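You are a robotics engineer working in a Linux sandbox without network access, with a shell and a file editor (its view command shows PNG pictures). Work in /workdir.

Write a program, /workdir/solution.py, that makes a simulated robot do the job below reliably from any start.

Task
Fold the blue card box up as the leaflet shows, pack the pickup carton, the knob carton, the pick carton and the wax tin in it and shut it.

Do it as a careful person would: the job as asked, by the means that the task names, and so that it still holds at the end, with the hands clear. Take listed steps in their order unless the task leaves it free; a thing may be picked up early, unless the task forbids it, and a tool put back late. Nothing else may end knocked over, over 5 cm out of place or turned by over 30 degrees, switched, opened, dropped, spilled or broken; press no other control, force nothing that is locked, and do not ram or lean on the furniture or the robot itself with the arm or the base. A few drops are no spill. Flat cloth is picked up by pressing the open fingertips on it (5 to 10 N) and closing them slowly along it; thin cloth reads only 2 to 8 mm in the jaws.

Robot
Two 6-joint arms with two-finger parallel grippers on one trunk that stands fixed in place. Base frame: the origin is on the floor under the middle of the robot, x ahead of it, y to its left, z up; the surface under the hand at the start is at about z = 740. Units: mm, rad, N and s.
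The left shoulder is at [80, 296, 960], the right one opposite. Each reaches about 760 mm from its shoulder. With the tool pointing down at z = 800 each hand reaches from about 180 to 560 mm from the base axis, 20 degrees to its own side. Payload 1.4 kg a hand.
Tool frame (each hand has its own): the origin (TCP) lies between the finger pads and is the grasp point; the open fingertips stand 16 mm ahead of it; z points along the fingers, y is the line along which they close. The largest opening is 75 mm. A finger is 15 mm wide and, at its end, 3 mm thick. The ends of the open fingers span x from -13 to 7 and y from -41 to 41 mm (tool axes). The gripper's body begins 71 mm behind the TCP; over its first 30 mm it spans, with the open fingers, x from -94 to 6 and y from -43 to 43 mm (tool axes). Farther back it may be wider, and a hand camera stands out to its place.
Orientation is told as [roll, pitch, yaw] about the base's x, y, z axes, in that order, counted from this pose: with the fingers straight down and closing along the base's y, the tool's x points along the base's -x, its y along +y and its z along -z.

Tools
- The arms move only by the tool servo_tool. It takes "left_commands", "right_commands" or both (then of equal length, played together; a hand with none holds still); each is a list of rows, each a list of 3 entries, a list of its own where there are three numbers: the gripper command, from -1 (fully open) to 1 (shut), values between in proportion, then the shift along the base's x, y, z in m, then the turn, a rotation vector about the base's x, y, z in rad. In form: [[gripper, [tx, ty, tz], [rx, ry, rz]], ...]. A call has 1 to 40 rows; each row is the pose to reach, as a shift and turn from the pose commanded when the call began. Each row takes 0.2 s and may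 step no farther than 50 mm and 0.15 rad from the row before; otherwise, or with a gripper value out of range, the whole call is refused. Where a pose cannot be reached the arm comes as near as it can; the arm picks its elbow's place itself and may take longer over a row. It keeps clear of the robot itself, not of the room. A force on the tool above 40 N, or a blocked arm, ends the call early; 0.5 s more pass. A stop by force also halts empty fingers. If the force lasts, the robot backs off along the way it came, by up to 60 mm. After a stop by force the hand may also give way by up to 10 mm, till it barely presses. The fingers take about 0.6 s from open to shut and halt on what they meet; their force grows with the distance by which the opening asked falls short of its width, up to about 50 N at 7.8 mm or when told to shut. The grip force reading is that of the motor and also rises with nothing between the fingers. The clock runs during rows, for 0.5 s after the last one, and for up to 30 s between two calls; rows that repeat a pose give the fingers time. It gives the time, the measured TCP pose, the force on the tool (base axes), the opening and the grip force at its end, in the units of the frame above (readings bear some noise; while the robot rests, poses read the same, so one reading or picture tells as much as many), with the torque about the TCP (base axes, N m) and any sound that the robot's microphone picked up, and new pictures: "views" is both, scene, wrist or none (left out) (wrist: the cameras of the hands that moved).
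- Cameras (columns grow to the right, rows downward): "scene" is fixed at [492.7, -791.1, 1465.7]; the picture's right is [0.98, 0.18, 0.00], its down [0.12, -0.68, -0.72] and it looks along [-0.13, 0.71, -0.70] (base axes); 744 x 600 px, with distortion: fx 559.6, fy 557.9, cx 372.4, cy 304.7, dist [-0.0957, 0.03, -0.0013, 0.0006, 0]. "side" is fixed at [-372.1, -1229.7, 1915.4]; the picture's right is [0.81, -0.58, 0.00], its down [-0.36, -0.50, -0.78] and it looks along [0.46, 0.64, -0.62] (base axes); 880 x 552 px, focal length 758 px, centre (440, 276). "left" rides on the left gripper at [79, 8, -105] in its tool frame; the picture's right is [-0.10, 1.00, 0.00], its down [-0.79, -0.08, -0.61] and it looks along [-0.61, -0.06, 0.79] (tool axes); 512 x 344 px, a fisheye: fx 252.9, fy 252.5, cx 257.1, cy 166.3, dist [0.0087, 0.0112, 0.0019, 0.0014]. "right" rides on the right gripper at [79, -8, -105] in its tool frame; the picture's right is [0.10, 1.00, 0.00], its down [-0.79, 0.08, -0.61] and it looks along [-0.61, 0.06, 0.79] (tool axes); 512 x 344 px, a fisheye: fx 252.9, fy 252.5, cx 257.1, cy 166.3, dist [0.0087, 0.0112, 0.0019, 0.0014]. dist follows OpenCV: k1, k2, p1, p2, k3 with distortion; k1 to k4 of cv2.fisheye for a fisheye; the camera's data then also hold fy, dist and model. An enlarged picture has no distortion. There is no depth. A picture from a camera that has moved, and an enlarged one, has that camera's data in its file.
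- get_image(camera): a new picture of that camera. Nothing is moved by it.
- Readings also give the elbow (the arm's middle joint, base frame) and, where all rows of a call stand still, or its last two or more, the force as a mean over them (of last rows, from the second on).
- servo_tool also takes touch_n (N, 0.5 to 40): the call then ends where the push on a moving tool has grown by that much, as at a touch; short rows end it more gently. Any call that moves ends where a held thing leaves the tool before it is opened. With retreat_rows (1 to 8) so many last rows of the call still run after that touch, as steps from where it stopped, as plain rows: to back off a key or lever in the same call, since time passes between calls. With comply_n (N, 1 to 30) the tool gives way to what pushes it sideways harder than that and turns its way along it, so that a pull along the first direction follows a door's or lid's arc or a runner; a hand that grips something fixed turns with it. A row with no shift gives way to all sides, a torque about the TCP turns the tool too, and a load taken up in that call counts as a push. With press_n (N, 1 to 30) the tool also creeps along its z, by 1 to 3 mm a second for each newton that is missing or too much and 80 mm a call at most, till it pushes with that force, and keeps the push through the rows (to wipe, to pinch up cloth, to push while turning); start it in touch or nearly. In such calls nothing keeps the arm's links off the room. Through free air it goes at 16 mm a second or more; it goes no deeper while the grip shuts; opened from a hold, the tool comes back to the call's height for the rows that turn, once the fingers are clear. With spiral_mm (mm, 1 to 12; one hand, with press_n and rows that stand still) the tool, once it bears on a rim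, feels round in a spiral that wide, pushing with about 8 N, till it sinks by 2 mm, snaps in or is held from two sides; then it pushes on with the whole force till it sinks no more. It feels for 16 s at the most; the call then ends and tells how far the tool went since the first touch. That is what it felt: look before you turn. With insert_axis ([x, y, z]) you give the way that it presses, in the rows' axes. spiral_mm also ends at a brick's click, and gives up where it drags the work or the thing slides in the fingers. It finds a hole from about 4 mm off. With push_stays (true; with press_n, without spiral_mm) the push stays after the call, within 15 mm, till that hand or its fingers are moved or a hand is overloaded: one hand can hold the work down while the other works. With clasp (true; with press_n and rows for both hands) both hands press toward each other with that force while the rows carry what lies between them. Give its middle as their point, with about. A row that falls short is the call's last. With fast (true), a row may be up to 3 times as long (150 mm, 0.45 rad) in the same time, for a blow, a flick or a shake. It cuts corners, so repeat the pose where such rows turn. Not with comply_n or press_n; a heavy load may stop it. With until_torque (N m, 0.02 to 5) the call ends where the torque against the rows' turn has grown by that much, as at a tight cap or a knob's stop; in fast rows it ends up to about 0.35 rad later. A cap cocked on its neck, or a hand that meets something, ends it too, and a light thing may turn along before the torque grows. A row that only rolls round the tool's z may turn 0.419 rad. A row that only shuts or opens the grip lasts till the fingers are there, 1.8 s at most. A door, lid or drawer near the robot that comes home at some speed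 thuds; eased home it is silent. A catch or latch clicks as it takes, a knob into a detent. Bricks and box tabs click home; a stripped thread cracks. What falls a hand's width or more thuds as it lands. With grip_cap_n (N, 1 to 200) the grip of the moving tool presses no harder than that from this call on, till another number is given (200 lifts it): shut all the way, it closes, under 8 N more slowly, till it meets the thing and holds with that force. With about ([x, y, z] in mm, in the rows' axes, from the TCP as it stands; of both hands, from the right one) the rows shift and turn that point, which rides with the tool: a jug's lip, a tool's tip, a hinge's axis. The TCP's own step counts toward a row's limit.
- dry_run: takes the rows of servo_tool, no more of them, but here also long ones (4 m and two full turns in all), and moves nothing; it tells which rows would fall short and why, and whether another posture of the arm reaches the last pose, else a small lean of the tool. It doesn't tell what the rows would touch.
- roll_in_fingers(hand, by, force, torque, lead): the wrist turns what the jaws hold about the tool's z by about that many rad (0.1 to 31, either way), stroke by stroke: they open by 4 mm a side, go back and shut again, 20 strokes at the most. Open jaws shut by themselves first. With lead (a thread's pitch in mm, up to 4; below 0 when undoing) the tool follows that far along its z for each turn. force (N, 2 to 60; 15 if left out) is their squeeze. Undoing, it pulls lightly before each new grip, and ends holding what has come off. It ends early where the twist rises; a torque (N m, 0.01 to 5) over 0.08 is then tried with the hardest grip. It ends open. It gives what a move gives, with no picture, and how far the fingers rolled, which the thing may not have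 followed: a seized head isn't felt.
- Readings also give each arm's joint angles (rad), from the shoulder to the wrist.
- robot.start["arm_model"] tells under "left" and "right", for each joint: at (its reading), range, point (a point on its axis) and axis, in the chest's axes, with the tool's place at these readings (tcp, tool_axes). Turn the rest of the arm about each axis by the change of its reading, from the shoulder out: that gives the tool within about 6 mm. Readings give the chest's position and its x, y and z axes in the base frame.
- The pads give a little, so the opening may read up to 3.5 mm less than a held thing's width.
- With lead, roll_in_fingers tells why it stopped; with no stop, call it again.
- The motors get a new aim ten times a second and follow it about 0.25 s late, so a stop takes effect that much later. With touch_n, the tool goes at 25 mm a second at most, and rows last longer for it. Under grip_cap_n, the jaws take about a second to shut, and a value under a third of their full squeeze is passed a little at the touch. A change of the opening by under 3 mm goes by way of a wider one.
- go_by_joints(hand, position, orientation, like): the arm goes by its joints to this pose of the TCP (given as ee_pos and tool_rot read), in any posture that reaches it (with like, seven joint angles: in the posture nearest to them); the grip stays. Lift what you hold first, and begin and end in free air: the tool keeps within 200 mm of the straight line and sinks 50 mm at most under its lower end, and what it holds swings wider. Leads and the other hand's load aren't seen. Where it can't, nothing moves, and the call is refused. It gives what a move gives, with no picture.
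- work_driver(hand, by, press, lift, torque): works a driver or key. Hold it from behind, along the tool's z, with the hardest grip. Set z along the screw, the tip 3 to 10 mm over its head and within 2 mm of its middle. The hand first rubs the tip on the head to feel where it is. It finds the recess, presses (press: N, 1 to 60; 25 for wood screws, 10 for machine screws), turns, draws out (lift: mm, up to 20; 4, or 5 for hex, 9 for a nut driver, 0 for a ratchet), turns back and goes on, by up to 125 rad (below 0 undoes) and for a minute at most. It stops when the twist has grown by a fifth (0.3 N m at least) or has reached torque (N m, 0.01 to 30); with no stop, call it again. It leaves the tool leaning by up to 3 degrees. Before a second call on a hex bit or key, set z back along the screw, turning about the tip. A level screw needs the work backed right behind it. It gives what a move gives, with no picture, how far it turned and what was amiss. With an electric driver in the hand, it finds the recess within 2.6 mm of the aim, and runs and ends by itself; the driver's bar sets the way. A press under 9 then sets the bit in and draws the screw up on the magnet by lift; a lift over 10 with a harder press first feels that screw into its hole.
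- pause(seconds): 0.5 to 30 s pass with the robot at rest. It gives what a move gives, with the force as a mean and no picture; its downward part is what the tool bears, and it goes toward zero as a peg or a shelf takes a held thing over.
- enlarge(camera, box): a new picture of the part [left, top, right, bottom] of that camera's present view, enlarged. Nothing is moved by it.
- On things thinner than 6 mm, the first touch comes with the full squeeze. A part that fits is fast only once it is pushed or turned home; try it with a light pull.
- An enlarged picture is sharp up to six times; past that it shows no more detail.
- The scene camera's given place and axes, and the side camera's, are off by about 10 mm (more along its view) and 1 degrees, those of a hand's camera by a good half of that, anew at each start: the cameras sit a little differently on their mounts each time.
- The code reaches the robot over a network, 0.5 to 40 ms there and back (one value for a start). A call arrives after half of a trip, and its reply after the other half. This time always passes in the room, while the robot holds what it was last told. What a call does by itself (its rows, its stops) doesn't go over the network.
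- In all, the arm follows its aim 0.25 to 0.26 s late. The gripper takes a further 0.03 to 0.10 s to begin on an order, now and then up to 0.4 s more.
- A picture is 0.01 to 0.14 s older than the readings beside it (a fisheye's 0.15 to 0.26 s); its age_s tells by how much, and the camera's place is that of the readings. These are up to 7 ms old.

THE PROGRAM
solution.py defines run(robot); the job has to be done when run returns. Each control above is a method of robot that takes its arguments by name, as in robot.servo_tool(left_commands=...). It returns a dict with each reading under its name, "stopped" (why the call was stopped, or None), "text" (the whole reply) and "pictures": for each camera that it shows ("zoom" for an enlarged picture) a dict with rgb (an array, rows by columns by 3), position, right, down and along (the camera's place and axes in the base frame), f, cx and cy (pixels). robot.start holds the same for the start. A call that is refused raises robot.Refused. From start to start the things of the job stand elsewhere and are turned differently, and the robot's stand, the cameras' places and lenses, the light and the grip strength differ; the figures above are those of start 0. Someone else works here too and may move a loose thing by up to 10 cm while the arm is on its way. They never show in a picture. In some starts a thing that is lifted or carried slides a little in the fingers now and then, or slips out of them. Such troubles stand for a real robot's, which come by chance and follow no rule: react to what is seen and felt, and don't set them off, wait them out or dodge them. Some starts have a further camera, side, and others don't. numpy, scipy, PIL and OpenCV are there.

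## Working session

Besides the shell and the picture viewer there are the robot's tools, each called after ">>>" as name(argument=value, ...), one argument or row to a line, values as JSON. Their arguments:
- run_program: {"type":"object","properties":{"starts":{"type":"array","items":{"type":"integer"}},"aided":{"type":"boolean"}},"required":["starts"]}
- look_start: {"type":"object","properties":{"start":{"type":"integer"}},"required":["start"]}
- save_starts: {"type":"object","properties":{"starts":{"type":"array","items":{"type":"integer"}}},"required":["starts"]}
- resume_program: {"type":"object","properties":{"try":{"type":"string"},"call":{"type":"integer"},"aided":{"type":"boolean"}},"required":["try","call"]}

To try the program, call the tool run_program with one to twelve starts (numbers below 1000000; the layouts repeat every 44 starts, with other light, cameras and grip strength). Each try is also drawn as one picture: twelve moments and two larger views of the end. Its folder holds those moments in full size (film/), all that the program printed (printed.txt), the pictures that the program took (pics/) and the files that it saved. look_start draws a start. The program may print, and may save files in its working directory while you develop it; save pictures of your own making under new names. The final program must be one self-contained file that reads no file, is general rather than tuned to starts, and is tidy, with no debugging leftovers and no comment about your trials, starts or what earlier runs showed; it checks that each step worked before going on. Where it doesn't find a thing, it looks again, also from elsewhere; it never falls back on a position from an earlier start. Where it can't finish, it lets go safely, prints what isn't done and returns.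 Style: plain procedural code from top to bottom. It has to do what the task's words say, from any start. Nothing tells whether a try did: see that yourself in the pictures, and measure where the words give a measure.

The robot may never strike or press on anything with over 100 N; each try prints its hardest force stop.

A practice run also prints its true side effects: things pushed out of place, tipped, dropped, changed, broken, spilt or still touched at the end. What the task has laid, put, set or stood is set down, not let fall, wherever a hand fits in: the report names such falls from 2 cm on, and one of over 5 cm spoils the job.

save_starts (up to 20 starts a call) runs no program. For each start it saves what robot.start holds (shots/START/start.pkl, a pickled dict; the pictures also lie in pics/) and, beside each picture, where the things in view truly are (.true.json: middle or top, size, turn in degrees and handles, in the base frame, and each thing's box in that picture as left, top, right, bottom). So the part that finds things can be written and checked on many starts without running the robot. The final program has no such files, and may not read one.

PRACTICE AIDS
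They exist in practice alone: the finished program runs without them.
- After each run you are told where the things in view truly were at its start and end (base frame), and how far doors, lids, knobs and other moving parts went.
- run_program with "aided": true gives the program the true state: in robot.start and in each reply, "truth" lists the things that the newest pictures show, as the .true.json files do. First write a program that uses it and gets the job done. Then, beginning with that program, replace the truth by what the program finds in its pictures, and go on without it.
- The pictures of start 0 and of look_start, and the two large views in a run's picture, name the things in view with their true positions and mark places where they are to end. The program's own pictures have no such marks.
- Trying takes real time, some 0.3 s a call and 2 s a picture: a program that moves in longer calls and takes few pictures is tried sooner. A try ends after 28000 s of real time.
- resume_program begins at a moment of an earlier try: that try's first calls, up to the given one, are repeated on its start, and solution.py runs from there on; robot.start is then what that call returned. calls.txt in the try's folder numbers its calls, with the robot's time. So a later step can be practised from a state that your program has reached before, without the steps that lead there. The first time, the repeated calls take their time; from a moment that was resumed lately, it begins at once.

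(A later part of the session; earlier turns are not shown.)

View /tmp/m.png

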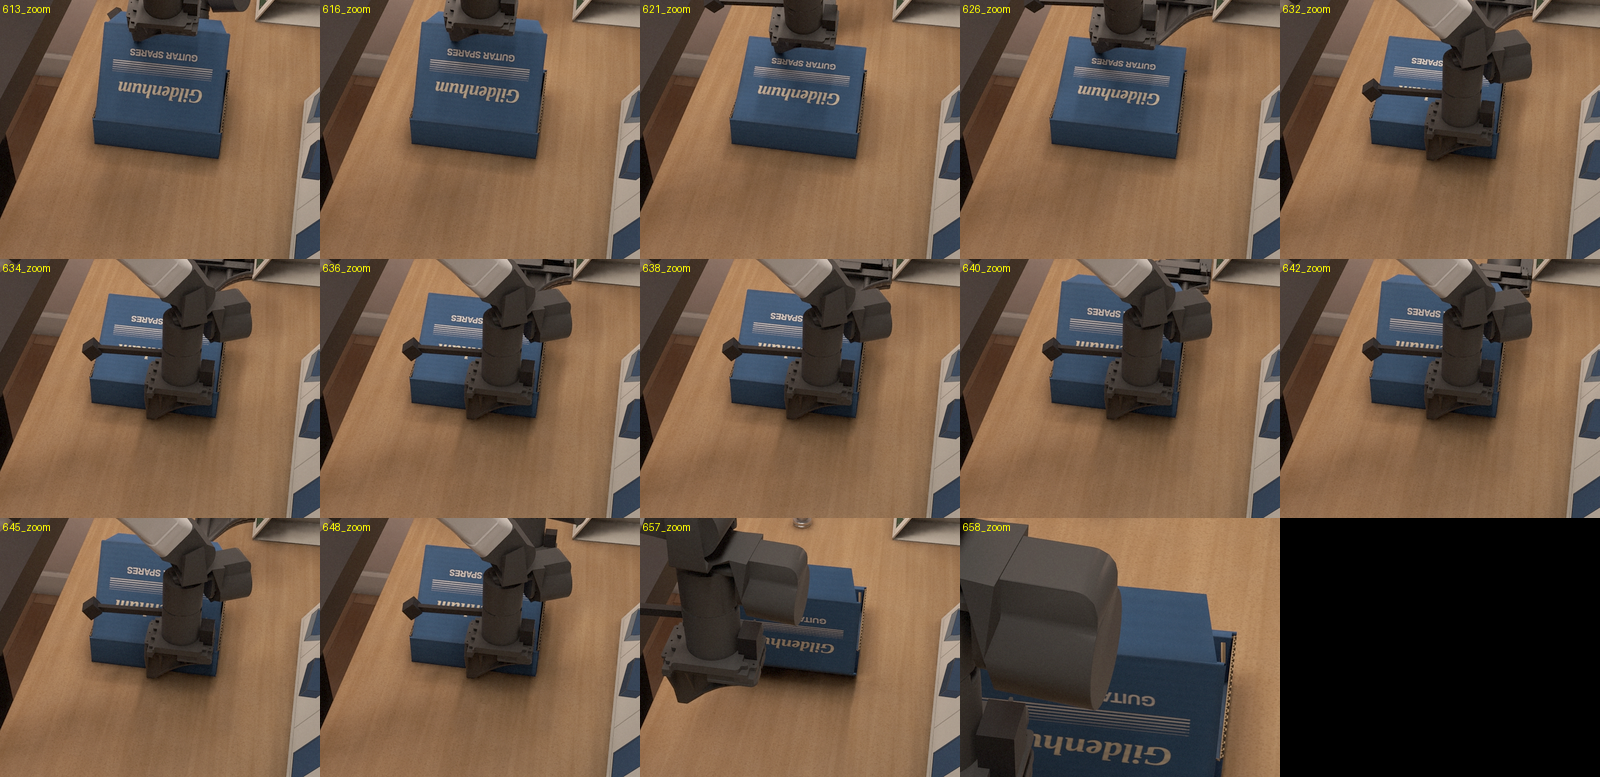

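```bash
cd /workdir; ls dev runs | head -100; wc -l dev/*.py; cat dev/lib1.py
```

```text
dev:
camutil.py
coll.py
e1.py
e10.py
e11.py
e12.py
e13.py
e14.py
e15.py
e16.py
e17.py
e18.py
e19.py
e2.py
e20.py
e21.py
e22.py
e23.py
e24.py
e25.py
e26.py
e27.py
e28.py
e29.py
e3.py
e4.py
e5.py
e6.py
e7.py
e8.py
e9.py
flatfit.py
kin.py
lib0.py
lib1.py
lib2.py
mk.py
mock.py
mont.py
plan.py
spheres.pkl

runs:
002_start0
003_start0
004_start0
005_start0
006_start0
007_start0
008_start0
009_start0
010_start0
011_start0
012_start0
013_start0
014_start0
015_start0
016_start0
017_start0
018_start0
019_start0
020_start0
021_start0
022_start0
023_start0
024_start0
025_start0
026_start0
027_start0
028_start0
029_start0
030_start0
031_start0
032_start0
033_start0
034_start0
035_start0
036_start0
037_start0
038_start0
039_start0
040_start0
041_start0
042_start0
043_start0
044_start0
045_start0
046_start0
047_start0
048_start0
049_start0
050_start0
051_start0
052_start0
053_start0
054_start0
055_start0
056_start0
057_start0
   27 dev/camutil.py
   17 dev/coll.py
   19 dev/e1.py
   18 dev/e10.py
   31 dev/e11.py
   20 dev/e12.py
    8 dev/e13.py
   20 dev/e14.py
   11 dev/e15.py
   18 dev/e16.py
   17 dev/e17.py
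   13 dev/e18.py
    9 dev/e19.py
   22 dev/e2.py
    5 dev/e20.py
    7 dev/e21.py
   18 dev/e22.py
   19 dev/e23.py
   14 dev/e24.py
   14 dev/e25.py
   21 dev/e26.py
   18 dev/e27.py
   41 dev/e28.py
   31 dev/e29.py
   14 dev/e3.py
   28 dev/e4.py
   18 dev/e5.py
   10 dev/e6.py
   13 dev/e7.py
   16 dev/e8.py
    4 dev/e9.py
   51 dev/flatfit.py
   36 dev/kin.py
   78 dev/lib0.py
  198 dev/lib1.py
  262 dev/lib2.py
   15 dev/mk.py
   39 dev/mock.py
   25 dev/mont.py
  133 dev/plan.py
 1378 total
import numpy as np, cv2, pickle
from scipy.spatial.transform import Rotation as Rot
np.set_printoptions(precision=1,suppress=True,linewidth=150)
R0=np.diag([-1.,1,-1])
S={'log':[]}
rad=np.radians
def rotv(v): return Rot.from_rotvec(v).as_matrix()
def rv(R): return Rot.from_matrix(R).as_rotvec()
def rpy(r,p,y): return Rot.from_euler('xyz',[r,p,y]).as_matrix()@R0
def meas(h,r=None):
    r=r or S['r']
    return np.array(r[h+'_ee_pos'],float), rpy(*r[h+'_tool_rot'])
# kinematics; q has the six moving joints
Q_REF=np.array([0,0,np.pi/2,np.pi/2,np.pi/2,0])
Q_LO=np.array([-2.583,-1.535,0.035,-1.535,0.035,-2.059]); Q_HI=np.array([3.019,2.059,3.054,1.535,3.106,2.059])
SIDE={'left':1,'right':-1}
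def rot(a,t):
    c,s=np.cos(t),np.sin(t)
    if a==0: return np.array([[1,0,0],[0,c,-s],[0,s,c]])
    if a==1: return np.array([[c,0,s],[0,1,0],[-s,0,c]])
    return np.array([[c,-s,0],[s,c,0],[0,0,1]])
def fk(h,q,full=False):
    s=SIDE[h]; d=np.asarray(q)-Q_REF
    R1=rot(2,-s*d[0]); P1=np.array([60,300.*s,960]); P2=P1+R1@[20,0,0]
    R2=R1@rot(1,d[1]); P3=P2+R2@[0,0,264]
    R3=R2@rot(1,d[2]); P4=P3+R3@[245,0,60]
    R4=R3@rot(1,d[3]); P5=P4+R4@[0,0,-74]
    R5=R4@rot(0,s*d[4]); R6=R5@rot(2,s*d[5])
    p=P5+R6@[-44,0,-166.3]; R=R6@R0
    if not full: return p,R
    y=R1[:,1]
    return p,R,np.array([[0,0,-s],y,y,y,s*R4[:,0],s*R5[:,2]]),np.array([P1,P2,P3,P4,P5,P5])
def ik(h,p,R):
    """returns q and margin to the limits (rad; negative if out of reach)"""
    s=SIDE[h]; R6=R@R0; W=p+R6@[44,0,166.3]-[60,300.*s,960]
    az=np.arctan2(W[1],W[0]); M=rot(2,-az)@R6
    b=np.arcsin(np.clip(-M[1,2],-1,1)); a=np.arctan2(M[0,2],M[2,2]); c=np.arctan2(M[1,0],M[1,1])
    x=np.hypot(W[0],W[1])-20+74*np.sin(a); z=W[2]+74*np.cos(a)
    L1,L2=264,np.hypot(245,60); D=np.hypot(x,z)
    k=(D*D-L1*L1-L2*L2)/(2*L1*L2); e=np.arccos(np.clip(k,-1,1))
    q2=np.arctan2(x,z)-np.arctan2(L2*np.sin(e),L1+L2*np.cos(e)); d3=e-np.arctan2(245,60)
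    q=Q_REF+[-s*az,q2,d3,a-q2-d3,s*b,s*c]
    return q,min((q-Q_LO).min(),(Q_HI-q).min(),(1-k)*3)
def joints(h,r=None):
    return np.delete((r or S['r'])[h+'_joint angles'],2)
def jac(h,q):
    p,R,A,P=fk(h,q,True)
    return np.c_[np.cross(A,p-P),A].T
FRIC=rad([0.3,0.65,0.5,0.45,0.35,0.35])
DQ={'right':rad([0.56,-0.09,0.64,-0.46,1.45,0.07]),'left':rad([-0.47,0.35,0.13,-0.14,-1.19,-0.95])}
A={}
def qtrue(h): return ik(h,*meas(h))[0]+DQ[h]
def true(h): return fk(h,qtrue(h))
def init(robot):
    S['robot']=robot; S['r']=robot.start
    for h in SIDE:
        A[h]=dict(cmd=meas(h),goal=true(h),lag=np.zeros(6),gap=robot.start[h+'_finger_gap'])
        if 'RESUME' in globals() and type(robot).__name__!='Mock':
            q=np.array(RESUME[h]); A[h].update(cmd=fk(h,q),lag=np.clip(q-ik(h,*meas(h))[0],-FRIC,FRIC))
        if A[h]['gap']>73: A[h]['gap']=75
        if A[h]['gap']<0.5: A[h]['gap']=0
def G(gap): return float(np.clip(1-2*gap/75,-1,1))
def interp(a,b,t):
    return a[0]+(b[0]-a[0])*t, rotv(rv(b[1]@a[1].T)*t)@a[1]
KP=np.array([80,80,80,10,10,10.])
def rows(h,wps,step=30,astep=0.11):
    """waypoint: (p,R,gap,wrench,step); wrench = force (base) and torque about the TCP that the hand exerts"""
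    cur=A[h]['goal']; g=A[h]['gap']; f=A[h].get('wr',np.zeros(6)); out=[]
    for w in wps:
        w=list(w)+[None]*5
        p=np.array(w[0],float) if w[0] is not None else cur[0]; R=w[1] if w[1] is not None else cur[1]
        g1=w[2] if w[2] is not None else g
        f1=w[3] if w[3] is not None else np.zeros(6)
        st=w[4] or step
        n=max(1,int(np.ceil(max(np.linalg.norm(p-cur[0])/st,np.linalg.norm(rv(R@cur[1].T))/min(astep,st/60),abs(g1-g)/max(st*1.5,6.5),np.linalg.norm((f1-f)[:3])/3)-1e-6)))
        m=n if S.get('ramp') else max(1,min(n,int(abs(g1-g)/3.2)))
        out+=[(*interp(cur,(p,R),(i+1)/n),g+(g1-g)*np.ceil((i+1)/n*m-1e-9)/m,f+(f1-f)*(i+1)/n) for i in range(n)]
        cur=(p,R); g=g1; f=f1
    return out
def play(seq,**kw):
    n=max(len(v) for v in seq.values())
    seq={h:v+[v[-1]]*(n-len(v)) for h,v in seq.items()}
    last={h:A[h]['cmd'] for h in seq}; table=[]
    for i in range(n):
        new={}
        for h,v in seq.items():
            H=A[h]; p,R,g,f=v[i]; qp=ik(h,*H['goal'])[0]; q,m=ik(h,p,R)
            H['lag']=np.clip(H['lag']+1.5*(q-qp),np.minimum(-FRIC,H['lag']),np.maximum(FRIC,H['lag']))
            qc=q-DQ[h]+H['lag']+jac(h,q).T@f/1000/KP
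            m=min(m,(qc-Q_LO).min(),(Q_HI-qc).min())
            if m<-0.05: print('LIMIT',h,p,np.degrees(qc),round(m,2)); raise SystemExit
            new[h]=fk(h,np.clip(qc,Q_LO+0.006,Q_HI-0.006)); H.update(goal=(p,R),gap=g,wr=f)
        k=1+int(max(max(np.linalg.norm(new[h][0]-last[h][0])/48,np.linalg.norm(rv(new[h][1]@last[h][1].T))/0.14) for h in seq))
        table+=[{h:(*interp(last[h],new[h],(j+1)/k),A[h]['gap']) for h in seq} for j in range(k)]; last=new
    for tries in range(9):
        while table:
            first=table[0]
            k=1+int(max(max(np.linalg.norm(first[h][0]-A[h]['cmd'][0])/48.5,np.linalg.norm(rv(first[h][1]@A[h]['cmd'][1].T))/0.145) for h in seq))
            table=[{h:(*interp(A[h]['cmd'],first[h],j/k),first[h][2]) for h in seq} for j in range(1,k)]+table
            a={}
            for h in seq:
                p0,Q0=A[h]['cmd']; part=[t[h] for t in table[:40]]
                a[h+'_commands']=[[G(g),((p-p0)/1000).tolist(),rv(R@Q0.T).tolist()] for p,R,g in part]; A[h]['cmd']=part[-1][:2]
            r=S['robot'].servo_tool(**a,**kw); S['r']=r
            if r['stopped']:
                for h in SIDE:
                    if h not in seq and np.any(A[h].get('wr',0)):
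                        table=[{**t,h:(*A[h]['cmd'],A[h]['gap'])} for t in table]; seq={**seq,h:None}
                    A[h]['cmd']=meas(h)
            for h in SIDE: S['log'].append((h,ik(h,*A[h]['cmd'])[0],ik(h,*meas(h))[0],r[h+'_wrist_force'],r[h+'_ft_torque'],A[h].get('wr',np.zeros(6)),h in seq,r['time']))
            pickle.dump(S['log'],open('log.pkl','wb'))
            extra=[l for l in r['text'].split('\n') if not l.startswith(('time','left_','right_','chest','left joints','right joints','truth','stops so far'))]
            if extra: print('TEXT',' / '.join(extra)[:130])
            if r['stopped']: break
            table=table[40:]
        if not r['stopped']: return r
        if 'left the tool' not in r['stopped']: break
        table=table[int(r['stopped'].split('row ')[1].split()[0])-1:]
    for h in seq: A[h].update(goal=true(h),lag=np.zeros(6),wr=np.zeros(6))
    if not S.get('soft'): raise SystemExit
    return r
def go(h,*wps,step=30,**kw):
    return play({h:rows(h,wps,step)},**kw)
def settle(h,tol=0.8,n=3):
    H=A[h]
    for i in range(n):
        if np.linalg.norm(true(h)[0]-H['goal'][0])<tol: break
        e=ik(h,*H['goal'])[0]-qtrue(h)
        H['lag']=np.clip(H['lag']+e*(1+(e*H['lag']<0)*0.5),-2.5*FRIC,2.5*FRIC)
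        go(h,H['goal'])
B={'o':np.array([354,-98.7,740.]),'R':rot(2,rad(25.2))}
def setbox():
    for t in S['r']['truth']:
        if t['name']=='blue card box': B.update(o=np.array([*t['centre'][:2],740.]),R=rot(2,rad(t['yaw']+180)))
def W(*p): return B['o']+B['R']@np.array(p,float).ravel()
def L(p): return (p-B['o'])@B['R']
def ori(yaw,lean_u=0,lean_v=0):
    """yaw in the box frame; the hand's top leans toward +u, +v (degrees)"""
    return B['R']@rotv(rad(np.array([-lean_v,lean_u,0])))@rot(2,rad(yaw))@R0
def at(p,R,gap=0,f=0,x=0,F=(0,0,0),ff=None,step=None):
    """waypoint with the tip of finger f (-1, 0, 1) at box point p, pushing with F (box axes) at finger ff"""
    F=B['R']@np.array(F,float); ff=f if ff is None else ff
    return (W(p)-R@[x,f*gap/2,16],R,gap,np.r_[F,np.cross(R@[x,ff*gap/2,16],F)],step)
def show(h,tag=''):
    r=S['r']; p,R=true(h); c=A[h]['goal']
    g=r[h+'_finger_gap']
    tips=[L(p+R@[0,s*g/2,16]) for s in ((-1,1) if g>1 else (0,))]
    f=lambda a,n=1:'('+' '.join(f'{x:.{n}f}' for x in a)+')'
    print(tag,h[0],*map(f,tips),'e'+f((p-c[0])@B['R'],0),'g',g,r[h+'_finger_force'],'F'+f(-np.array(r[h+'_wrist_force'])@B['R'],0),angles())
def project(c,P):
    P=np.asarray(P,float)-c['position']
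    x,y,z=P@c['right'],P@c['down'],P@c['along']
    m=c.get('model')
    if m=='fisheye':
        r=np.hypot(x,y)+1e-9; t=np.arctan2(r,z); k=c['dist']
        d=t*(1+k[0]*t**2+k[1]*t**4+k[2]*t**6+k[3]*t**8)
        a,b=x/r*d,y/r*d
    else:
        a,b=x/z,y/z
        if m=='radial':
            k1,k2,p1,p2,k3=c['dist']; r2=a*a+b*b; s=1+k1*r2+k2*r2*r2+k3*r2**3
            a,b=a*s+2*p1*a*b+p2*(r2+2*a*a),b*s+p1*(r2+2*b*b)+2*p2*a*b
    return np.stack([c['f']*a+c['cx'],c.get('fy',c['f'])*b+c['cy']],-1)
def zoom(P,half,cam='scene'):
    S.setdefault('cams',{})
    if cam not in S['cams']: S['cams'][cam]=S['robot'].get_image(camera=cam)['pictures'][cam]
    c=S['cams'][cam]; q=project(c,P); s=half*c['f']/np.linalg.norm(np.array(P)-c['position'])
    H,Wd=c['rgb'].shape[:2]
    r=S['robot'].enlarge(camera=cam,box=[int(max(0,q[0]-s*Wd/H)),int(max(0,q[1]-s)),int(min(Wd,q[0]+s*Wd/H)),int(min(H,q[1]+s))])
    if 'truth' in r: S['r']['truth']=r['truth']
    return r
def keep(r):
    S['log'].append({k:v for k,v in r.items()}); pickle.dump(S['log'],open('log.pkl','wb'))
AB={'right side':'S-','left side':'S+','right front ear':'FE-','left front ear':'FE+','right back ear':'BE-','left back ear':'BE+','front wall':'FW','wall top':'WT','inner wall':'IW','back wall':'BW','lid':'LID','right lid wing':'W-','left lid wing':'W+','lid flap':'FL'}
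def angles():
    o=[]
    for t in S['r'].get('truth',[]):
        n=t['name']
        if n=='blue card box':
            d=L(np.array(t['centre'])); a=(t['yaw']+180-np.degrees(np.arctan2(B['R'][1,0],B['R'][0,0]))+180)%360-180
            if np.abs(d[:2]).max()>1.2 or d[2]>2.5 or abs(a)>0.9 or t['tilt']: o.insert(0,f"box{np.round(d)} {a:.0f} t{t['tilt']}")
        elif 'now' in t and 'blue' in n and abs(t["now"])>1.05: o.append(f"{AB[n[14:]]}{t['now']:.1f}")
    return '| '+' '.join(o)
def zh(h,f=0,half=45,cam=None,P=None):
    """enlarge the hand camera around a fingertip"""
    cam=cam or h
    c=dict(S['robot'].start['pictures'][cam]) if cam in S['robot'].start.get('pictures',{}) else S['robot'].get_image(camera=cam)['pictures'][cam]
    s=SIDE[cam]; p,R=true(cam)
    c.update(position=p+R@[79,8*s,-105],right=R@[-0.1*s,1,0],down=R@[-.79,-.08*s,-.61],along=R@[-.61,-.06*s,.79])
    if P is None:
        p,R=true(h); P=p+R@[0,f*S['r'][h+'_finger_gap']/2,16]
    q=project(c,P); s=half*c['f']/np.linalg.norm(P-c['position'])
    r=S['robot'].enlarge(camera=cam,box=[int(max(0,q[0]-s*1.49)),int(max(0,q[1]-s)),int(min(512,q[0]+s*1.49)),int(min(344,q[1]+s))])
    if 'truth' in r: S['r']['truth']=r['truth']
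    return r
def go2(left,right,step=30,**kw):
    a,b=rows('left',left,step),rows('right',right,step)
    return play({'left':a,'right':b},**kw)
```

```bash
cd /workdir; cat dev/lib2.py
```

```text
# articulated box
PAN={'FW':('F',0,81.4,0,1),'WT':('FW',0,134.5,0,1),'IW':('WT',0,141.1,0,1),'BW':('F',0,-81.4,0,-1),'LID':('BW',0,-134.5,0,-1),'FL':('LID',0,-287.5,0,-1)}
for s_,n_ in((1,'+'),(-1,'-')):
    PAN.update({'S'+n_:('F',101.5*s_,0,s_,0),'FE'+n_:('S'+n_,0,78.2,0,1),'BE'+n_:('S'+n_,0,-78.2,0,-1),'W'+n_:('LID',97.1*s_,0,s_,0)})
SG={1:'+',-1:'-'}
def frame(n,st):
    if n=='F':
        R=rot(2,rad(st['th'])); t=np.array([st['x'],st['y'],741.5+st.get('z',0)])
        a=st.get('pitch',0)
        if a:
            c=np.array([0,81.4*np.sign(a),0]); Q=rot(0,-rad(a)); R,t=R@Q,t+R@(c-Q@c)
        return R,t
    par,u,v,du,dv=PAN[n]; R,t=frame(par,st); Q=rotv(rad(st.get(n,0))*np.array([dv,-du,0.])); c=np.array([u,v,0.])
    return R@Q,t+R@(c-Q@c)
def pt(n,st,u,v,w=0):
    R,t=frame(n,st); return R@[u,v,w]+t
def path(a,b,n):
    ks=set(a)|set(b)
    return [{k:a.get(k,0)+(b.get(k,0)-a.get(k,0))*(i+1)/n for k in ks} for i in range(n)]
ST={}
def sense(pic=True,say=False):
    """state from the truth"""
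    if pic and not S['robot'].__class__.__name__=='Mock':
        zoom(np.array([ST.get('x',354),ST.get('y',-99)-60,760]),210)
    for t in S['r'].get('truth',[]):
        n=t['name']
        if S['robot'].__class__.__name__=='Mock' and ST: break
        if n=='blue card box': ST.update(x=t['centre'][0],y=t['centre'][1],th=(t['yaw']+360)%360-180)
        elif 'now' in t and 'blue' in n: ST[AB[n[14:]]]=t['now']*SIGN.get(AB[n[14:]],1)
    usebox(ST)
    if say: print('ST',' '.join(f'{k}={v:.0f}' for k,v in ST.items() if abs(v)>1))
    return dict(ST)
SIGN={}
def usebox(st): B.update(o=np.array([st['x'],st['y'],740.]),R=rot(2,rad(st['th'])))
def expect(**k):
    ST.update(k)
def raise_to(h,z=900):
    p,R=A[h]['goal']; return (np.r_[p[:2],max(z,p[2])],R)
def lifted(h,pose,z):
    p,R=pose[:2]
    low=min((p+R@np.array(c))[2] for c in((0,40,16),(0,-40,16),(90,0,-115),(-94,43,-71),(-94,-43,-71)))
    return np.clip(ik(h,p+[0,0,max(0,z-low)],R)[0],Q_LO+0.05,Q_HI-0.05)
def travel(h,w,z=820,**k):
    """go over the top to waypoint w, by joint-space interpolation"""
    qa,qb=lifted(h,A[h]['goal'],z),lifted(h,w,z); n=int(np.abs(qb-qa).max()/0.1)+1
    mid=[fk(h,lifted(h,fk(h,qa+(qb-qa)*(i+1)/n),z)) for i in range(n)]
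    return [fk(h,qa)]+[(*m,w[2],None,45) for m in mid]+[w]
def tipv(h,f):
    p,R=true(h); return L(p+R@[-3,f*S['r'][h+'_finger_gap']/2,16])
def ang(n):
    for t in S['r'].get('truth',[]):
        if 'now' in t and 'blue' in t['name'] and AB[t['name'][14:]]==n: return t['now']
def wait(t): S['r']=S['robot'].pause(seconds=t)
def torque(h):
    """wrench that the hand exerts, from the joints' deflection, box axes, about the TCP"""
    q=ik(h,*meas(h))[0]; w=np.linalg.solve(jac(h,q).T,KP*(ik(h,*A[h]['cmd'])[0]-q)*1000)
    return (w[:3]@B['R']).round(0),(w[3:]@B['R']/1000).round(2)
def withm(w,M):
    w=list(w); w[3]=w[3]+np.r_[0,0,0,1000*np.array(M)]; return w
def axis(n,st):
    par,u,v,du,dv=PAN[n]; return frame(par,st)[0]@[dv,-du,0]
def hinge(n,st):
    """origin and axes (along hinge, outward, normal) of the unfolded panel n"""
    par,u,v,du,dv=PAN[n]; R,t=frame(par,st)
    return R@[u,v,0]+t,R@np.array([[dv,du,0],[-du,dv,0],[0,0,1.]])
def hway(H,p,lean,gap,f,flip,F=(0,0,0),ff=None,pitch=0,step=None):
    """tip of the outer (f=1) or inner (f=-1) finger at p in hinge axes; lean>0 tips the hand inward"""
    o,M=H; R=M@rot(0,rad(lean))@rot(1,rad(pitch))@rot(2,0 if flip>0 else np.pi)@R0; F=M@np.array(F,float); ff=f if ff is None else ff
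    return (o+M@np.array(p,float)-R@[-3,f*flip*gap/2,16],R,gap,np.r_[F,np.cross(R@[-3,ff*flip*gap/2,16],F)],step)
def htip(h,H,f,flip):
    p,R=true(h); return (p+R@[-3,f*flip*S['r'][h+'_finger_gap']/2,16]-H[0])@H[1]
WIDTH={'WT':57.5,'S':53.5,'W':45.9,'FL':44.5,'IW':50.9}
def hlean(h,H):
    z=true(h)[1][:,2]@H[1]; return np.degrees(np.arctan2(z[1],-z[2]))
def bestflip(h,H,t,top,pitch=0):
    return max((1,-1),key=lambda k:min(room_margin(h,*hway(H,(t,0,0),l,55,-1,k,pitch=pitch)[:2])[0] for l in (0,top)))
def report_tips(h,H,flip,n,t):
    r=S['r']; print(f"{t}:g{r[h+'_finger_gap']} f{r[h+'_finger_force']} l{hlean(h,H):.1f} o{htip(h,H,1,flip)[1:]} i{htip(h,H,-1,flip)[1:]} e{ang(n)}")
MOCK=lambda: type(S['robot']).__name__=='Mock'
def load(lean,N): return np.array([0,0,-min(N,8/max(0.1,np.sin(rad(lean))))])
def held(n,st,t,flip,r=20,gap=0,pitch=0,down=5,M=0,step=None):
    """the panel n between the fingertips, r from its hinge"""
    y=rad(st[n]); H=hinge(n,st)
    w=hway(H,(t,r*np.cos(y),r*np.sin(y)),st[n]-90,gap,0,flip,F=(0,0,-down),pitch=pitch,step=step)
    return withm(w,H[1][:,0]*M)
FINGER=np.array([(x,y*(3.5+.18*D),16-D) for D in range(0,46,3) for x in (7,-3,-13-.84*D) for y in (-1,1)])
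def touch(n,st,u,v,R,F=0,clear=0,inside=None,step=None):
    """closed fingers against the outer face of panel n, the tip over (u,v)"""
    Q,t=frame(n,st); P=(FINGER-[-3,0,16])@R.T@Q+[u,v,0]
    P=P[inside(P)] if inside else P
    p=Q@[u,v,-1.5-clear-P[:,2].max()]+t; f=Q[:,2]*F
    return (p-R@[-3,0,16],R,0,np.r_[f,np.cross(R@[-3,0,16],f)],step)
def press(h,p,R,N=14):
    go(h,*travel(h,at((p[0],p[1],9),R,0,x=-3),z=830)); settle(h,1.5,2)
    go(h,at((p[0],p[1],-2),R,0,x=-3),step=4); go(h,at((p[0],p[1],0),R,0,x=-3,F=(0,0,-N)),step=4)
def unpress(h):
    p,R=A[h]['goal']; go(h,(p+[0,0,2],R),step=8); go(h,fk(h,lifted(h,(p,R),830)))
def ear_way(n,st,yaw0=0,lean=20,over=125,pitch=0):
    s=1 if n[2]=='+' else -1; e=1 if n[0]=='F' else -1; Rb=rot(2,rad(st['th']))
    def w(y,F=None,clear=0,z=28):
        R=Rb@rotv(rad(np.array([-e*lean,pitch,0])))@rot(2,rad(yaw0+s*e*(max(y,55)-90)))@R0
        return touch(n,{**st,n:y},s*(101.5+z),e*(78.2+43),R,(0.44*y+8)*0.037 if F is None else F,clear,lambda P:s*P[:,0]<156)
    a=w(st.get(n,0),0,12); up=lambda x:(x[0]+[0,0,55],x[1],0)
    b=w(over-55,0,6)
    return [up(a),a],[w(y,z=np.interp(y,(80,over),(32,20))) for y in np.linspace(st.get(n,0),over,13)],[w(y,0,z=20) for y in np.linspace(over,over-55,5)[1:]]+[b,up(b)]
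def push_ear(h,n,st,**k):
    a,b,c=ear_way(n,st,**k)
    go(h,*travel(h,a[0],z=830),a[1]); settle(h,2,1)
    go(h,*b,step=12)
    H=A[h]; g=b[-1]
    for i in range(2):
        e=ik(h,*H['goal'])[0]-qtrue(h); H['lag']=np.clip(H['lag']+e,-3*FRIC,3*FRIC); go(h,g)
    print('over',angles()); wait(4)
    go(h,*c,step=20); print('done',angles())
def grip(h,g,n=1):
    H=A[h]; return play({h:[(*H['goal'],g,H.get('wr',np.zeros(6)))]*n})
def carry(h,n,st,nx,t=0):
    st={**st,n:90}; nx={**st,**nx}
    flip=max((1,-1),key=lambda f:min(room_margin(h,*held(n,s,t,f,r=25)[:2])[0] for s in (st,nx)))
    go(h,*travel(h,held(n,st,t,flip,r=80,gap=36,down=0),z=830),held(n,st,t,flip,r=25,gap=36,down=0)); settle(h,1.5,2); grip(h,0,6)
    go(h,*[held(n,s,t,flip,r=25,down=1) for s in path(st,nx,5)],step=20); settle(h,1.5,2)
    grip(h,36,3); go(h,held(n,nx,t,flip,r=80,gap=36,down=0))
    if MOCK(): ST.update(nx)
def park(h):
    s=SIDE[h]; go(h,*travel(h,(np.array([300,330.*s,930]),R0,None),z=850))
def nudge(h,s,st,pitch):
    n='S'+SG[s]; R=rot(2,rad(st['th']))@rotv(rad(np.array([-20,pitch,0])))@rot(2,rad(0 if s>0 else -90))@R0
    w=lambda y,F,clear=0: touch(n,{**st,n:y},s*(101.5+40),55,R,F,clear,lambda P:s*P[:,0]<155)
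    a=w(75,0,6); up=(a[0]+[0,0,40],R,0)
    go(h,*travel(h,up,z=830),a); go(h,w(85,1),w(95,3),step=6); print('nudge',angles()); wait(1); go(h,w(90,0),a,up,step=10); print('after',angles())
def front_way(st,u=0,yaw0=0,pitch=0):
    Rb=rot(2,rad(st['th'])); out=[]; i0=st.get('IW',15); f=1 if yaw0 else -1
    #            FW WT IW lean gap Fn Ft l
    K=np.array([(0,0,i0,28,0,0,0,48),(20,7,i0+12,28,0,2,0,40),(45,8,i0+14,28,0,3,0,36),(70,8,i0+14,28,0,3.5,0,28),(89,10,i0+16,28,60,6,1,17),
                (90,30,i0+18,25,60,10,3.5,18),(90,60,i0+18,18,56,10,3.5,22),(90,80,i0+20,8,46,10,3,26)],float)
    for x in np.arange(0,len(K)-0.99,0.5):
        k=[np.interp(x,range(len(K)),c) for c in K.T]; s={**st,'FW':k[0],'WT':k[1],'IW':k[2]}
        R=Rb@rot(1,rad(pitch))@rot(0,-rad(k[3]))@rot(2,rad(yaw0))@R0
        w=touch('IW',s,u,141.1+k[7],R,k[5],0,lambda P:P[:,1]<192.5)
        tip=w[0]+R@[-3,0,16]; g=k[4]; Q,t=frame('IW',s); F=Q@[0,k[6],k[5]]
        if x>=4: tip=Q@[u,141.1+k[7],-1.5]+t
        out.append((tip-R@[-3,f*g/2,16],R,g,np.r_[F,np.cross(R@[-3,f*g/2,16],F)]))
    R=Rb@rot(1,rad(pitch))@rot(2,rad(yaw0))@R0
    down=lambda z,g,N: (pt('F',st,u,82.9,z)-R@[-3,-f*g/2,16],R,g,np.r_[0,0,-N,np.cross(R@[-3,0,16],[0,0,-N])])
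    return out,down
def lean_on(h,F):
    p,R=A[h]['goal']; F=B['R']@np.array(F,float); return (p,R,None,np.r_[F,np.cross(R@[-3,0,16],F)])
def moment(n,y): return 0.0045*(0.38*y+5.6)*1000*{'S':1,'W':0.75,'FL':1.1,'BW':1.3}[n.strip('+-')]
def push(h,n,st,t,flip=None,verbose=False,hold=4,**k):
    a,b,c=push_way(n,st,t,flip,**k); H=hinge(n,st); pr=lambda t:report_tips(h,H,flip,n,t)
    go(h,*travel(h,a[0],z=830),a[1]); settle(h,1.5,2)
    if ang(n) is None: zh(h,flip,40)
    if verbose:
        for i,j in zip((0,2,4,6,8,11,14,17,20),(2,4,6,8,11,14,17,20,24)): go(h,*b[i:j],step=6); pr(j)
    else: go(h,*b[:4],step=6); go(h,*b[4:],step=8)
    for i in range(3):
        e=ik(h,*A[h]['goal'])[0]-qtrue(h); A[h]['lag']=np.clip(A[h]['lag']+e,-3*FRIC,3*FRIC); go(h,b[-1])
        if i==2: pr('over')
    wait(hold); go(h,*c,step=15); print('done',angles())
def push_way(n,st,t,flip,over=160,lean=0,pitch=0,g=30,extra=7,P=5):
    H=hinge(n,st); w=WIDTH[n.strip('+-')]; y0=st.get(n,0)
    def wp(y,load=1,clear=0,up=0,down=0):
        c,s=np.cos(rad(y)),np.sin(rad(y)); M=moment(n,y)*load
        if y<90:
            p=np.array([t,w*c+1.5*s+clear,max(-1,w*s-1.5*c-np.interp(y,(20,45,70,90),(11,7,8,15)))+up]); k=np.interp(y,(25,60),(1,0))
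            F=k*np.array([0,-P,0.7*M/w])*load+(1-k)*np.array([0,-M/w*s,M/w*c])
        else:
            r=np.interp(y,(90,115,over),(w-17,w-23,w-15)); p=np.array([t,r*c+1.5*s+clear,r*s-1.5*c+up]); F=M/r*np.array([0,-s*np.interp(y,(110,over),(.9,.6)),c])+[0,0,-load*np.interp(y,(135,160),(0,extra))]
        return hway(H,p,lean+np.interp(y,(45,80),(-8,0)),np.interp(y,(25,80),(w+14,g)),1,flip,F=F+[0,0,-down],pitch=pitch)
    back=0.62*(over-9)-12; y0=np.clip(y0,3,20)
    return ([wp(y0,0,9,60),wp(y0,0,9,4)],[wp(y0,0,8),wp(y0,0,0),wp(y0,.5),wp(y0)]+[wp(y) for y in np.r_[np.linspace(y0,30,5)[1:],np.linspace(30,over,17)[1:]]],
            [wp(y,0) for y in np.linspace(over,back,7)[1:]]+[wp(back,0,0,45)])
def lift(h,n,st,t,top=35,N=16,P=0,past=5,pitch=0,hold=2,verbose=False,flip=None):
    """pinch-roll: leaves the flat panel raised a little"""
    width=WIDTH[n.strip('+-')]; H=hinge(n,st); e=width+10; a=-2.6; flip=flip or bestflip(h,H,t,top,pitch); dz=0
    def pr(t): report_tips(h,H,flip,n,f"{t} F{S['r'][h+'_wrist_force'][2]:.0f}")
    w=lambda p,a,g,f,**k:hway(H,np.add(p,(0,0,dz)),a,g,f,flip,pitch=pitch,**k)
    sunk=lambda: 0 if MOCK() else true(h)[0][2]-A[h]['goal'][0][2]
    K=[(0,0,0),(0,0,.3),(0,0,.6),(0,-.3,1),(.4,-.6,1),(.9,-.8,1),(1.4,-1,1),(2,-1,1)][max(0,int((width-past+3.4*8-75)/3.4+1)):]
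    g=width-past+3.4*len(K)
    go(h,*travel(h,w((t,e,40),a,g,1),z=830),w((t,e,6),a,g,1)); settle(h)
    if ang(n) is None: zh(h,flip,40)
    go(h,w((t,e,-5),a,g,1),w((t,e,-1.5),a,g,1,F=(0,0,-11),ff=0),step=4); dz+=sunk()-1
    go(h,w((t,e,-1.5),a,g,1,F=(0,0,-N),ff=0),step=4); dz+=sunk(); l0=hlean(h,H)+np.degrees(3/g)
    if verbose: pr('down')
    for i,(rise,ff,k) in enumerate(K+[K[-1]]):
        if i==len(K) and S['r'][h+'_finger_force']>6.5: break
        g-=3.4 if i<len(K) else 3.1; e=max(e-2.2,width)
        if rise and not MOCK(): a+=np.clip(l0-np.degrees(3/g)+rise-hlean(h,H),-0.5,1.2)
        go(h,w((t,e,-1.5),a,g,1,F=(0,-P*k,-N),ff=ff))
        if verbose or i>=len(K)-1: pr(i)
    v=0 if MOCK() else width-S['r'][h+'_finger_gap']-3; N+=4
    wp=lambda a,g,z=1.5,N=N,dv=0,P=P+3: w((t,v+dv,z),a,g,-1,F=load(a,N)+[0,-np.clip(10.3+load(a,N)[2]*np.sin(rad(a)),0,P),0])
    W_=[wp(x,g,dv=3*np.cos(rad(x)),z=1.5+3*np.sin(rad(x))) for x in np.linspace(a,top,12)]
    if verbose:
        for i in (0,3,6): go(h,*W_[i:i+3],step=4); pr('roll')
        W_=W_[9:]
    go(h,*W_,step=4); pr('top')
    wait(hold)
    g0=min(75,width+16)
    go(h,wp(top,g0,N=6,P=0),wp(top,g0,9,0,-2,0),step=8); go(h,wp(top,g0,55,0,-5,0))
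def push_way(n,st,t,flip,over=160,lean=0,pitch=0,g=30,extra=7,P=5):
    H=hinge(n,st); w=WIDTH[n.strip('+-')]; y0=np.clip(st.get(n,0),3,70); d=np.clip(w*np.sin(rad(y0))-2,4,13)
    def wp(y,load=1,clear=0,up=0):
        c,s=np.cos(rad(y)),np.sin(rad(y)); M=moment(n,y)*load
        if y<90:
            p=np.array([t,w*c+1.5*s+clear,w*s-1.5*c-np.interp(y,(75,90),(d,d+2))+up]); k=np.interp(y,(30,75),(1,0))
            F=k*np.array([0,-P,0.5*M/w])*load+(1-k)*np.array([0,-1.3*M/w,0])
        else:
            r=np.interp(y,(90,120,over),(w-d-2,w-21,w-15)); p=np.array([t,r*c+1.5*s+clear,r*s-1.5*c+up]); F=M/r*np.array([0,-s*np.interp(y,(100,over),(1,.6)),c])+[0,0,-load*np.interp(y,(135,160),(0,extra))]
        return hway(H,p,lean+np.interp(y,(60,90),(-8,0)),np.interp(y,(25,80),(w+14,g)),1,flip,F=F,pitch=pitch)
    back=0.62*(over-9)-12
    return ([wp(y0,0,9,60),wp(y0,0,9,4)],[wp(y0,0,8),wp(y0,0,0),wp(y0,.5),wp(y0)]+[wp(y) for y in np.linspace(y0,over,21)[1:]],
            [wp(y,0) for y in np.linspace(over,back,7)[1:]]+[wp(back,0,0,45)])
def flap_grip(st,flip,gap,r=22,u=0,F=(0,0,0)):
    Q,t=frame('FL',st); z=Q[:,1]; y=flip*Q[:,2]; R=np.c_[np.cross(y,z),y,z]
    return (Q@[u,-287.5-r,0]+t-R@[-3,0,16],R,gap,np.r_[F,np.cross(R@[-3,0,16],F)])
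def lid_tip(st,flip,F=0,clear=0,u=0,d=22):
    e=st['BW']+st['LID']; Rb=rot(2,rad(st['th'])); Q,t=frame('LID',st)
    R=Rb@rot(0,rad(np.interp(e,(60,120,180),(15,10,0))))@rot(2,0 if flip>0 else np.pi)@R0
    up=-R[:,2] if e<75 else None
    if e<95:
        ridge=Q@[u,-287.5,0]+t; k=np.interp(e,(20,95),(2.1,1.5)); fwd=np.cross(-R[:,2],Rb[:,0])
        tip=ridge+R[:,2]*d-fwd*(k+3.5+.18*d*np.interp(e,(80,95),(1,0))+clear)
    else: tip=Q@[u,-287.5+d,-1.5-clear-3.5*abs(np.sin(rad(e+5)))]+t
    f=Q[:,2]*F+Rb[:,1]*F*np.interp(e,(20,70),(1.5,0))
    return (tip-R@[-3,0,16],R,0,np.r_[f,np.cross(R@[-3,0,16],f)])
def wing_grip(st,s,gap,flip=1,F=0,back=0,lean=None):
    e=st['BW']+st['LID']; Rb=rot(2,rad(st['th'])); lean=e-50 if lean is None else lean
    R=Rb@rot(0,-rad(lean))@rot(2,flip*np.pi/2)@R0; f=frame('LID',st)[0][:,2]*F
    return (pt('W'+SG[s],st,s*(97.1+31),-250)-R@[-3,0,8+back],R,gap,np.r_[f,np.cross(R@[-3,0,8],f)])
ITEM={'pickup carton':(46,26,(8,0),-90),'knob carton':(36,24,(64,5),-90),'wax tin':(47,19,(-52,-33),0),'pick carton':(38,18,(-52,28),0)}
def pack(h,name,x,y,yaw):
    w,ht,(u,v),py=ITEM[name]
    mk=lambda a,z,g:(np.array([x,y,740+z])-rot(2,rad(a))@R0@[-3,0,16],rot(2,rad(a))@R0,g)
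    a=max((yaw,yaw+180),key=lambda a:room_margin(h,*mk(a,6,0)[:2])[0]); g=min(75,w+26)
    go(h,*travel(h,mk(a,60,g),z=830),mk(a,35,g)); settle(h); go(h,mk(a,6,g),step=10); grip(h,w-6,5); print(name,S['r'][h+'_finger_gap'],S['r'][h+'_finger_force'],end=' ')
    R=ori(py); go(h,*travel(h,at((u,v,85),R,w-6,x=-3),z=830),at((u,v,45),R,w-6,x=-3)); settle(h); go(h,at((u,v,7.5),R,w-6,x=-3),step=10)
    print(tipv(h,0)); grip(h,w+8,3); go(h,at((u,v,85),R,w+8,x=-3))
def lid_tip(st,flip,F=0,clear=0,u=0,d=20):
    """closed fingers behind the lid near its ridge"""
    e=st['BW']+st['LID']; Rb=rot(2,rad(st['th'])); Q,t=frame('LID',st); lean=np.interp(e,(10,60,110,180),(28,22,22,24))
    R=Rb@rot(0,rad(lean))@rot(2,0 if flip>0 else np.pi)@R0; fwd=np.cross(-R[:,2],Rb[:,0]); ridge=Q@[u,-287.5,0]+t
    if e+lean<100: tip=ridge+R[:,2]*d-fwd*(2+3.5+.18*d+clear)
    else: tip=Q@[u,-287.5+d,-1.5-clear-3.5*abs(np.sin(rad(e+lean)))]+t
    f=Q[:,2]*F+Rb[:,1]*F*np.interp(e,(20,70),(1.2,0))
    return (tip-R@[-3,0,16],R,0,np.r_[f,np.cross(R@[-3,0,16],f)])
def pack(h,name,x,y,yaw):
    w,ht,(u,v),py=ITEM[name]
    for i in range(3):
        mk=lambda a,z,g:(np.array([x,y,740+z])-rot(2,rad(a))@R0@[-5,0,16],rot(2,rad(a))@R0,g)
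        a=max((yaw,yaw+180),key=lambda a:room_margin(h,*mk(a,6,0)[:2])[0]); g=min(75,w+26)
        go(h,*travel(h,mk(a,60,g),z=830),mk(a,35,g)); settle(h); go(h,mk(a,5,g),step=10); grip(h,0,5); print(name,S['r'][h+'_finger_gap'],S['r'][h+'_finger_force'],end=' ')
        go(h,mk(a,85,0),step=15)
        if MOCK() or S['r'][h+'_finger_gap']>w-5: break
        grip(h,g,3); zoom(np.array([x,y,750]),50); t=[t for t in S['r']['truth'] if t['name']==name][0]; x,y=t['centre'][:2]; yaw=t['yaw']
    R=ori(py); go(h,*travel(h,at((u,v,85),R,0,x=-5),z=830),at((u,v,45),R,0,x=-5)); settle(h); go(h,at((u,v,6.5),R,0,x=-5),step=10)
    print(S['r'][h+'_finger_gap']); grip(h,w+8,3); go(h,at((u,v,85),R,w+8,x=-5))
def flap_tip(st,N,T=0,clear=0,r=28,u=0,lean=45,yaw=0):
    Q,t=frame('FL',st); R=rot(2,rad(st['th']))@rot(0,-rad(lean))@rot(2,rad(yaw))@R0
    w=touch('FL',st,u,-287.5-r,R,N,clear,lambda P:(P[:,1]>-332)&(P[:,1]<-287)); f=Q[:,2]*N-Q[:,1]*T
    return (w[0],R,0,np.r_[f,np.cross(R@[-3,0,16],f)])
```

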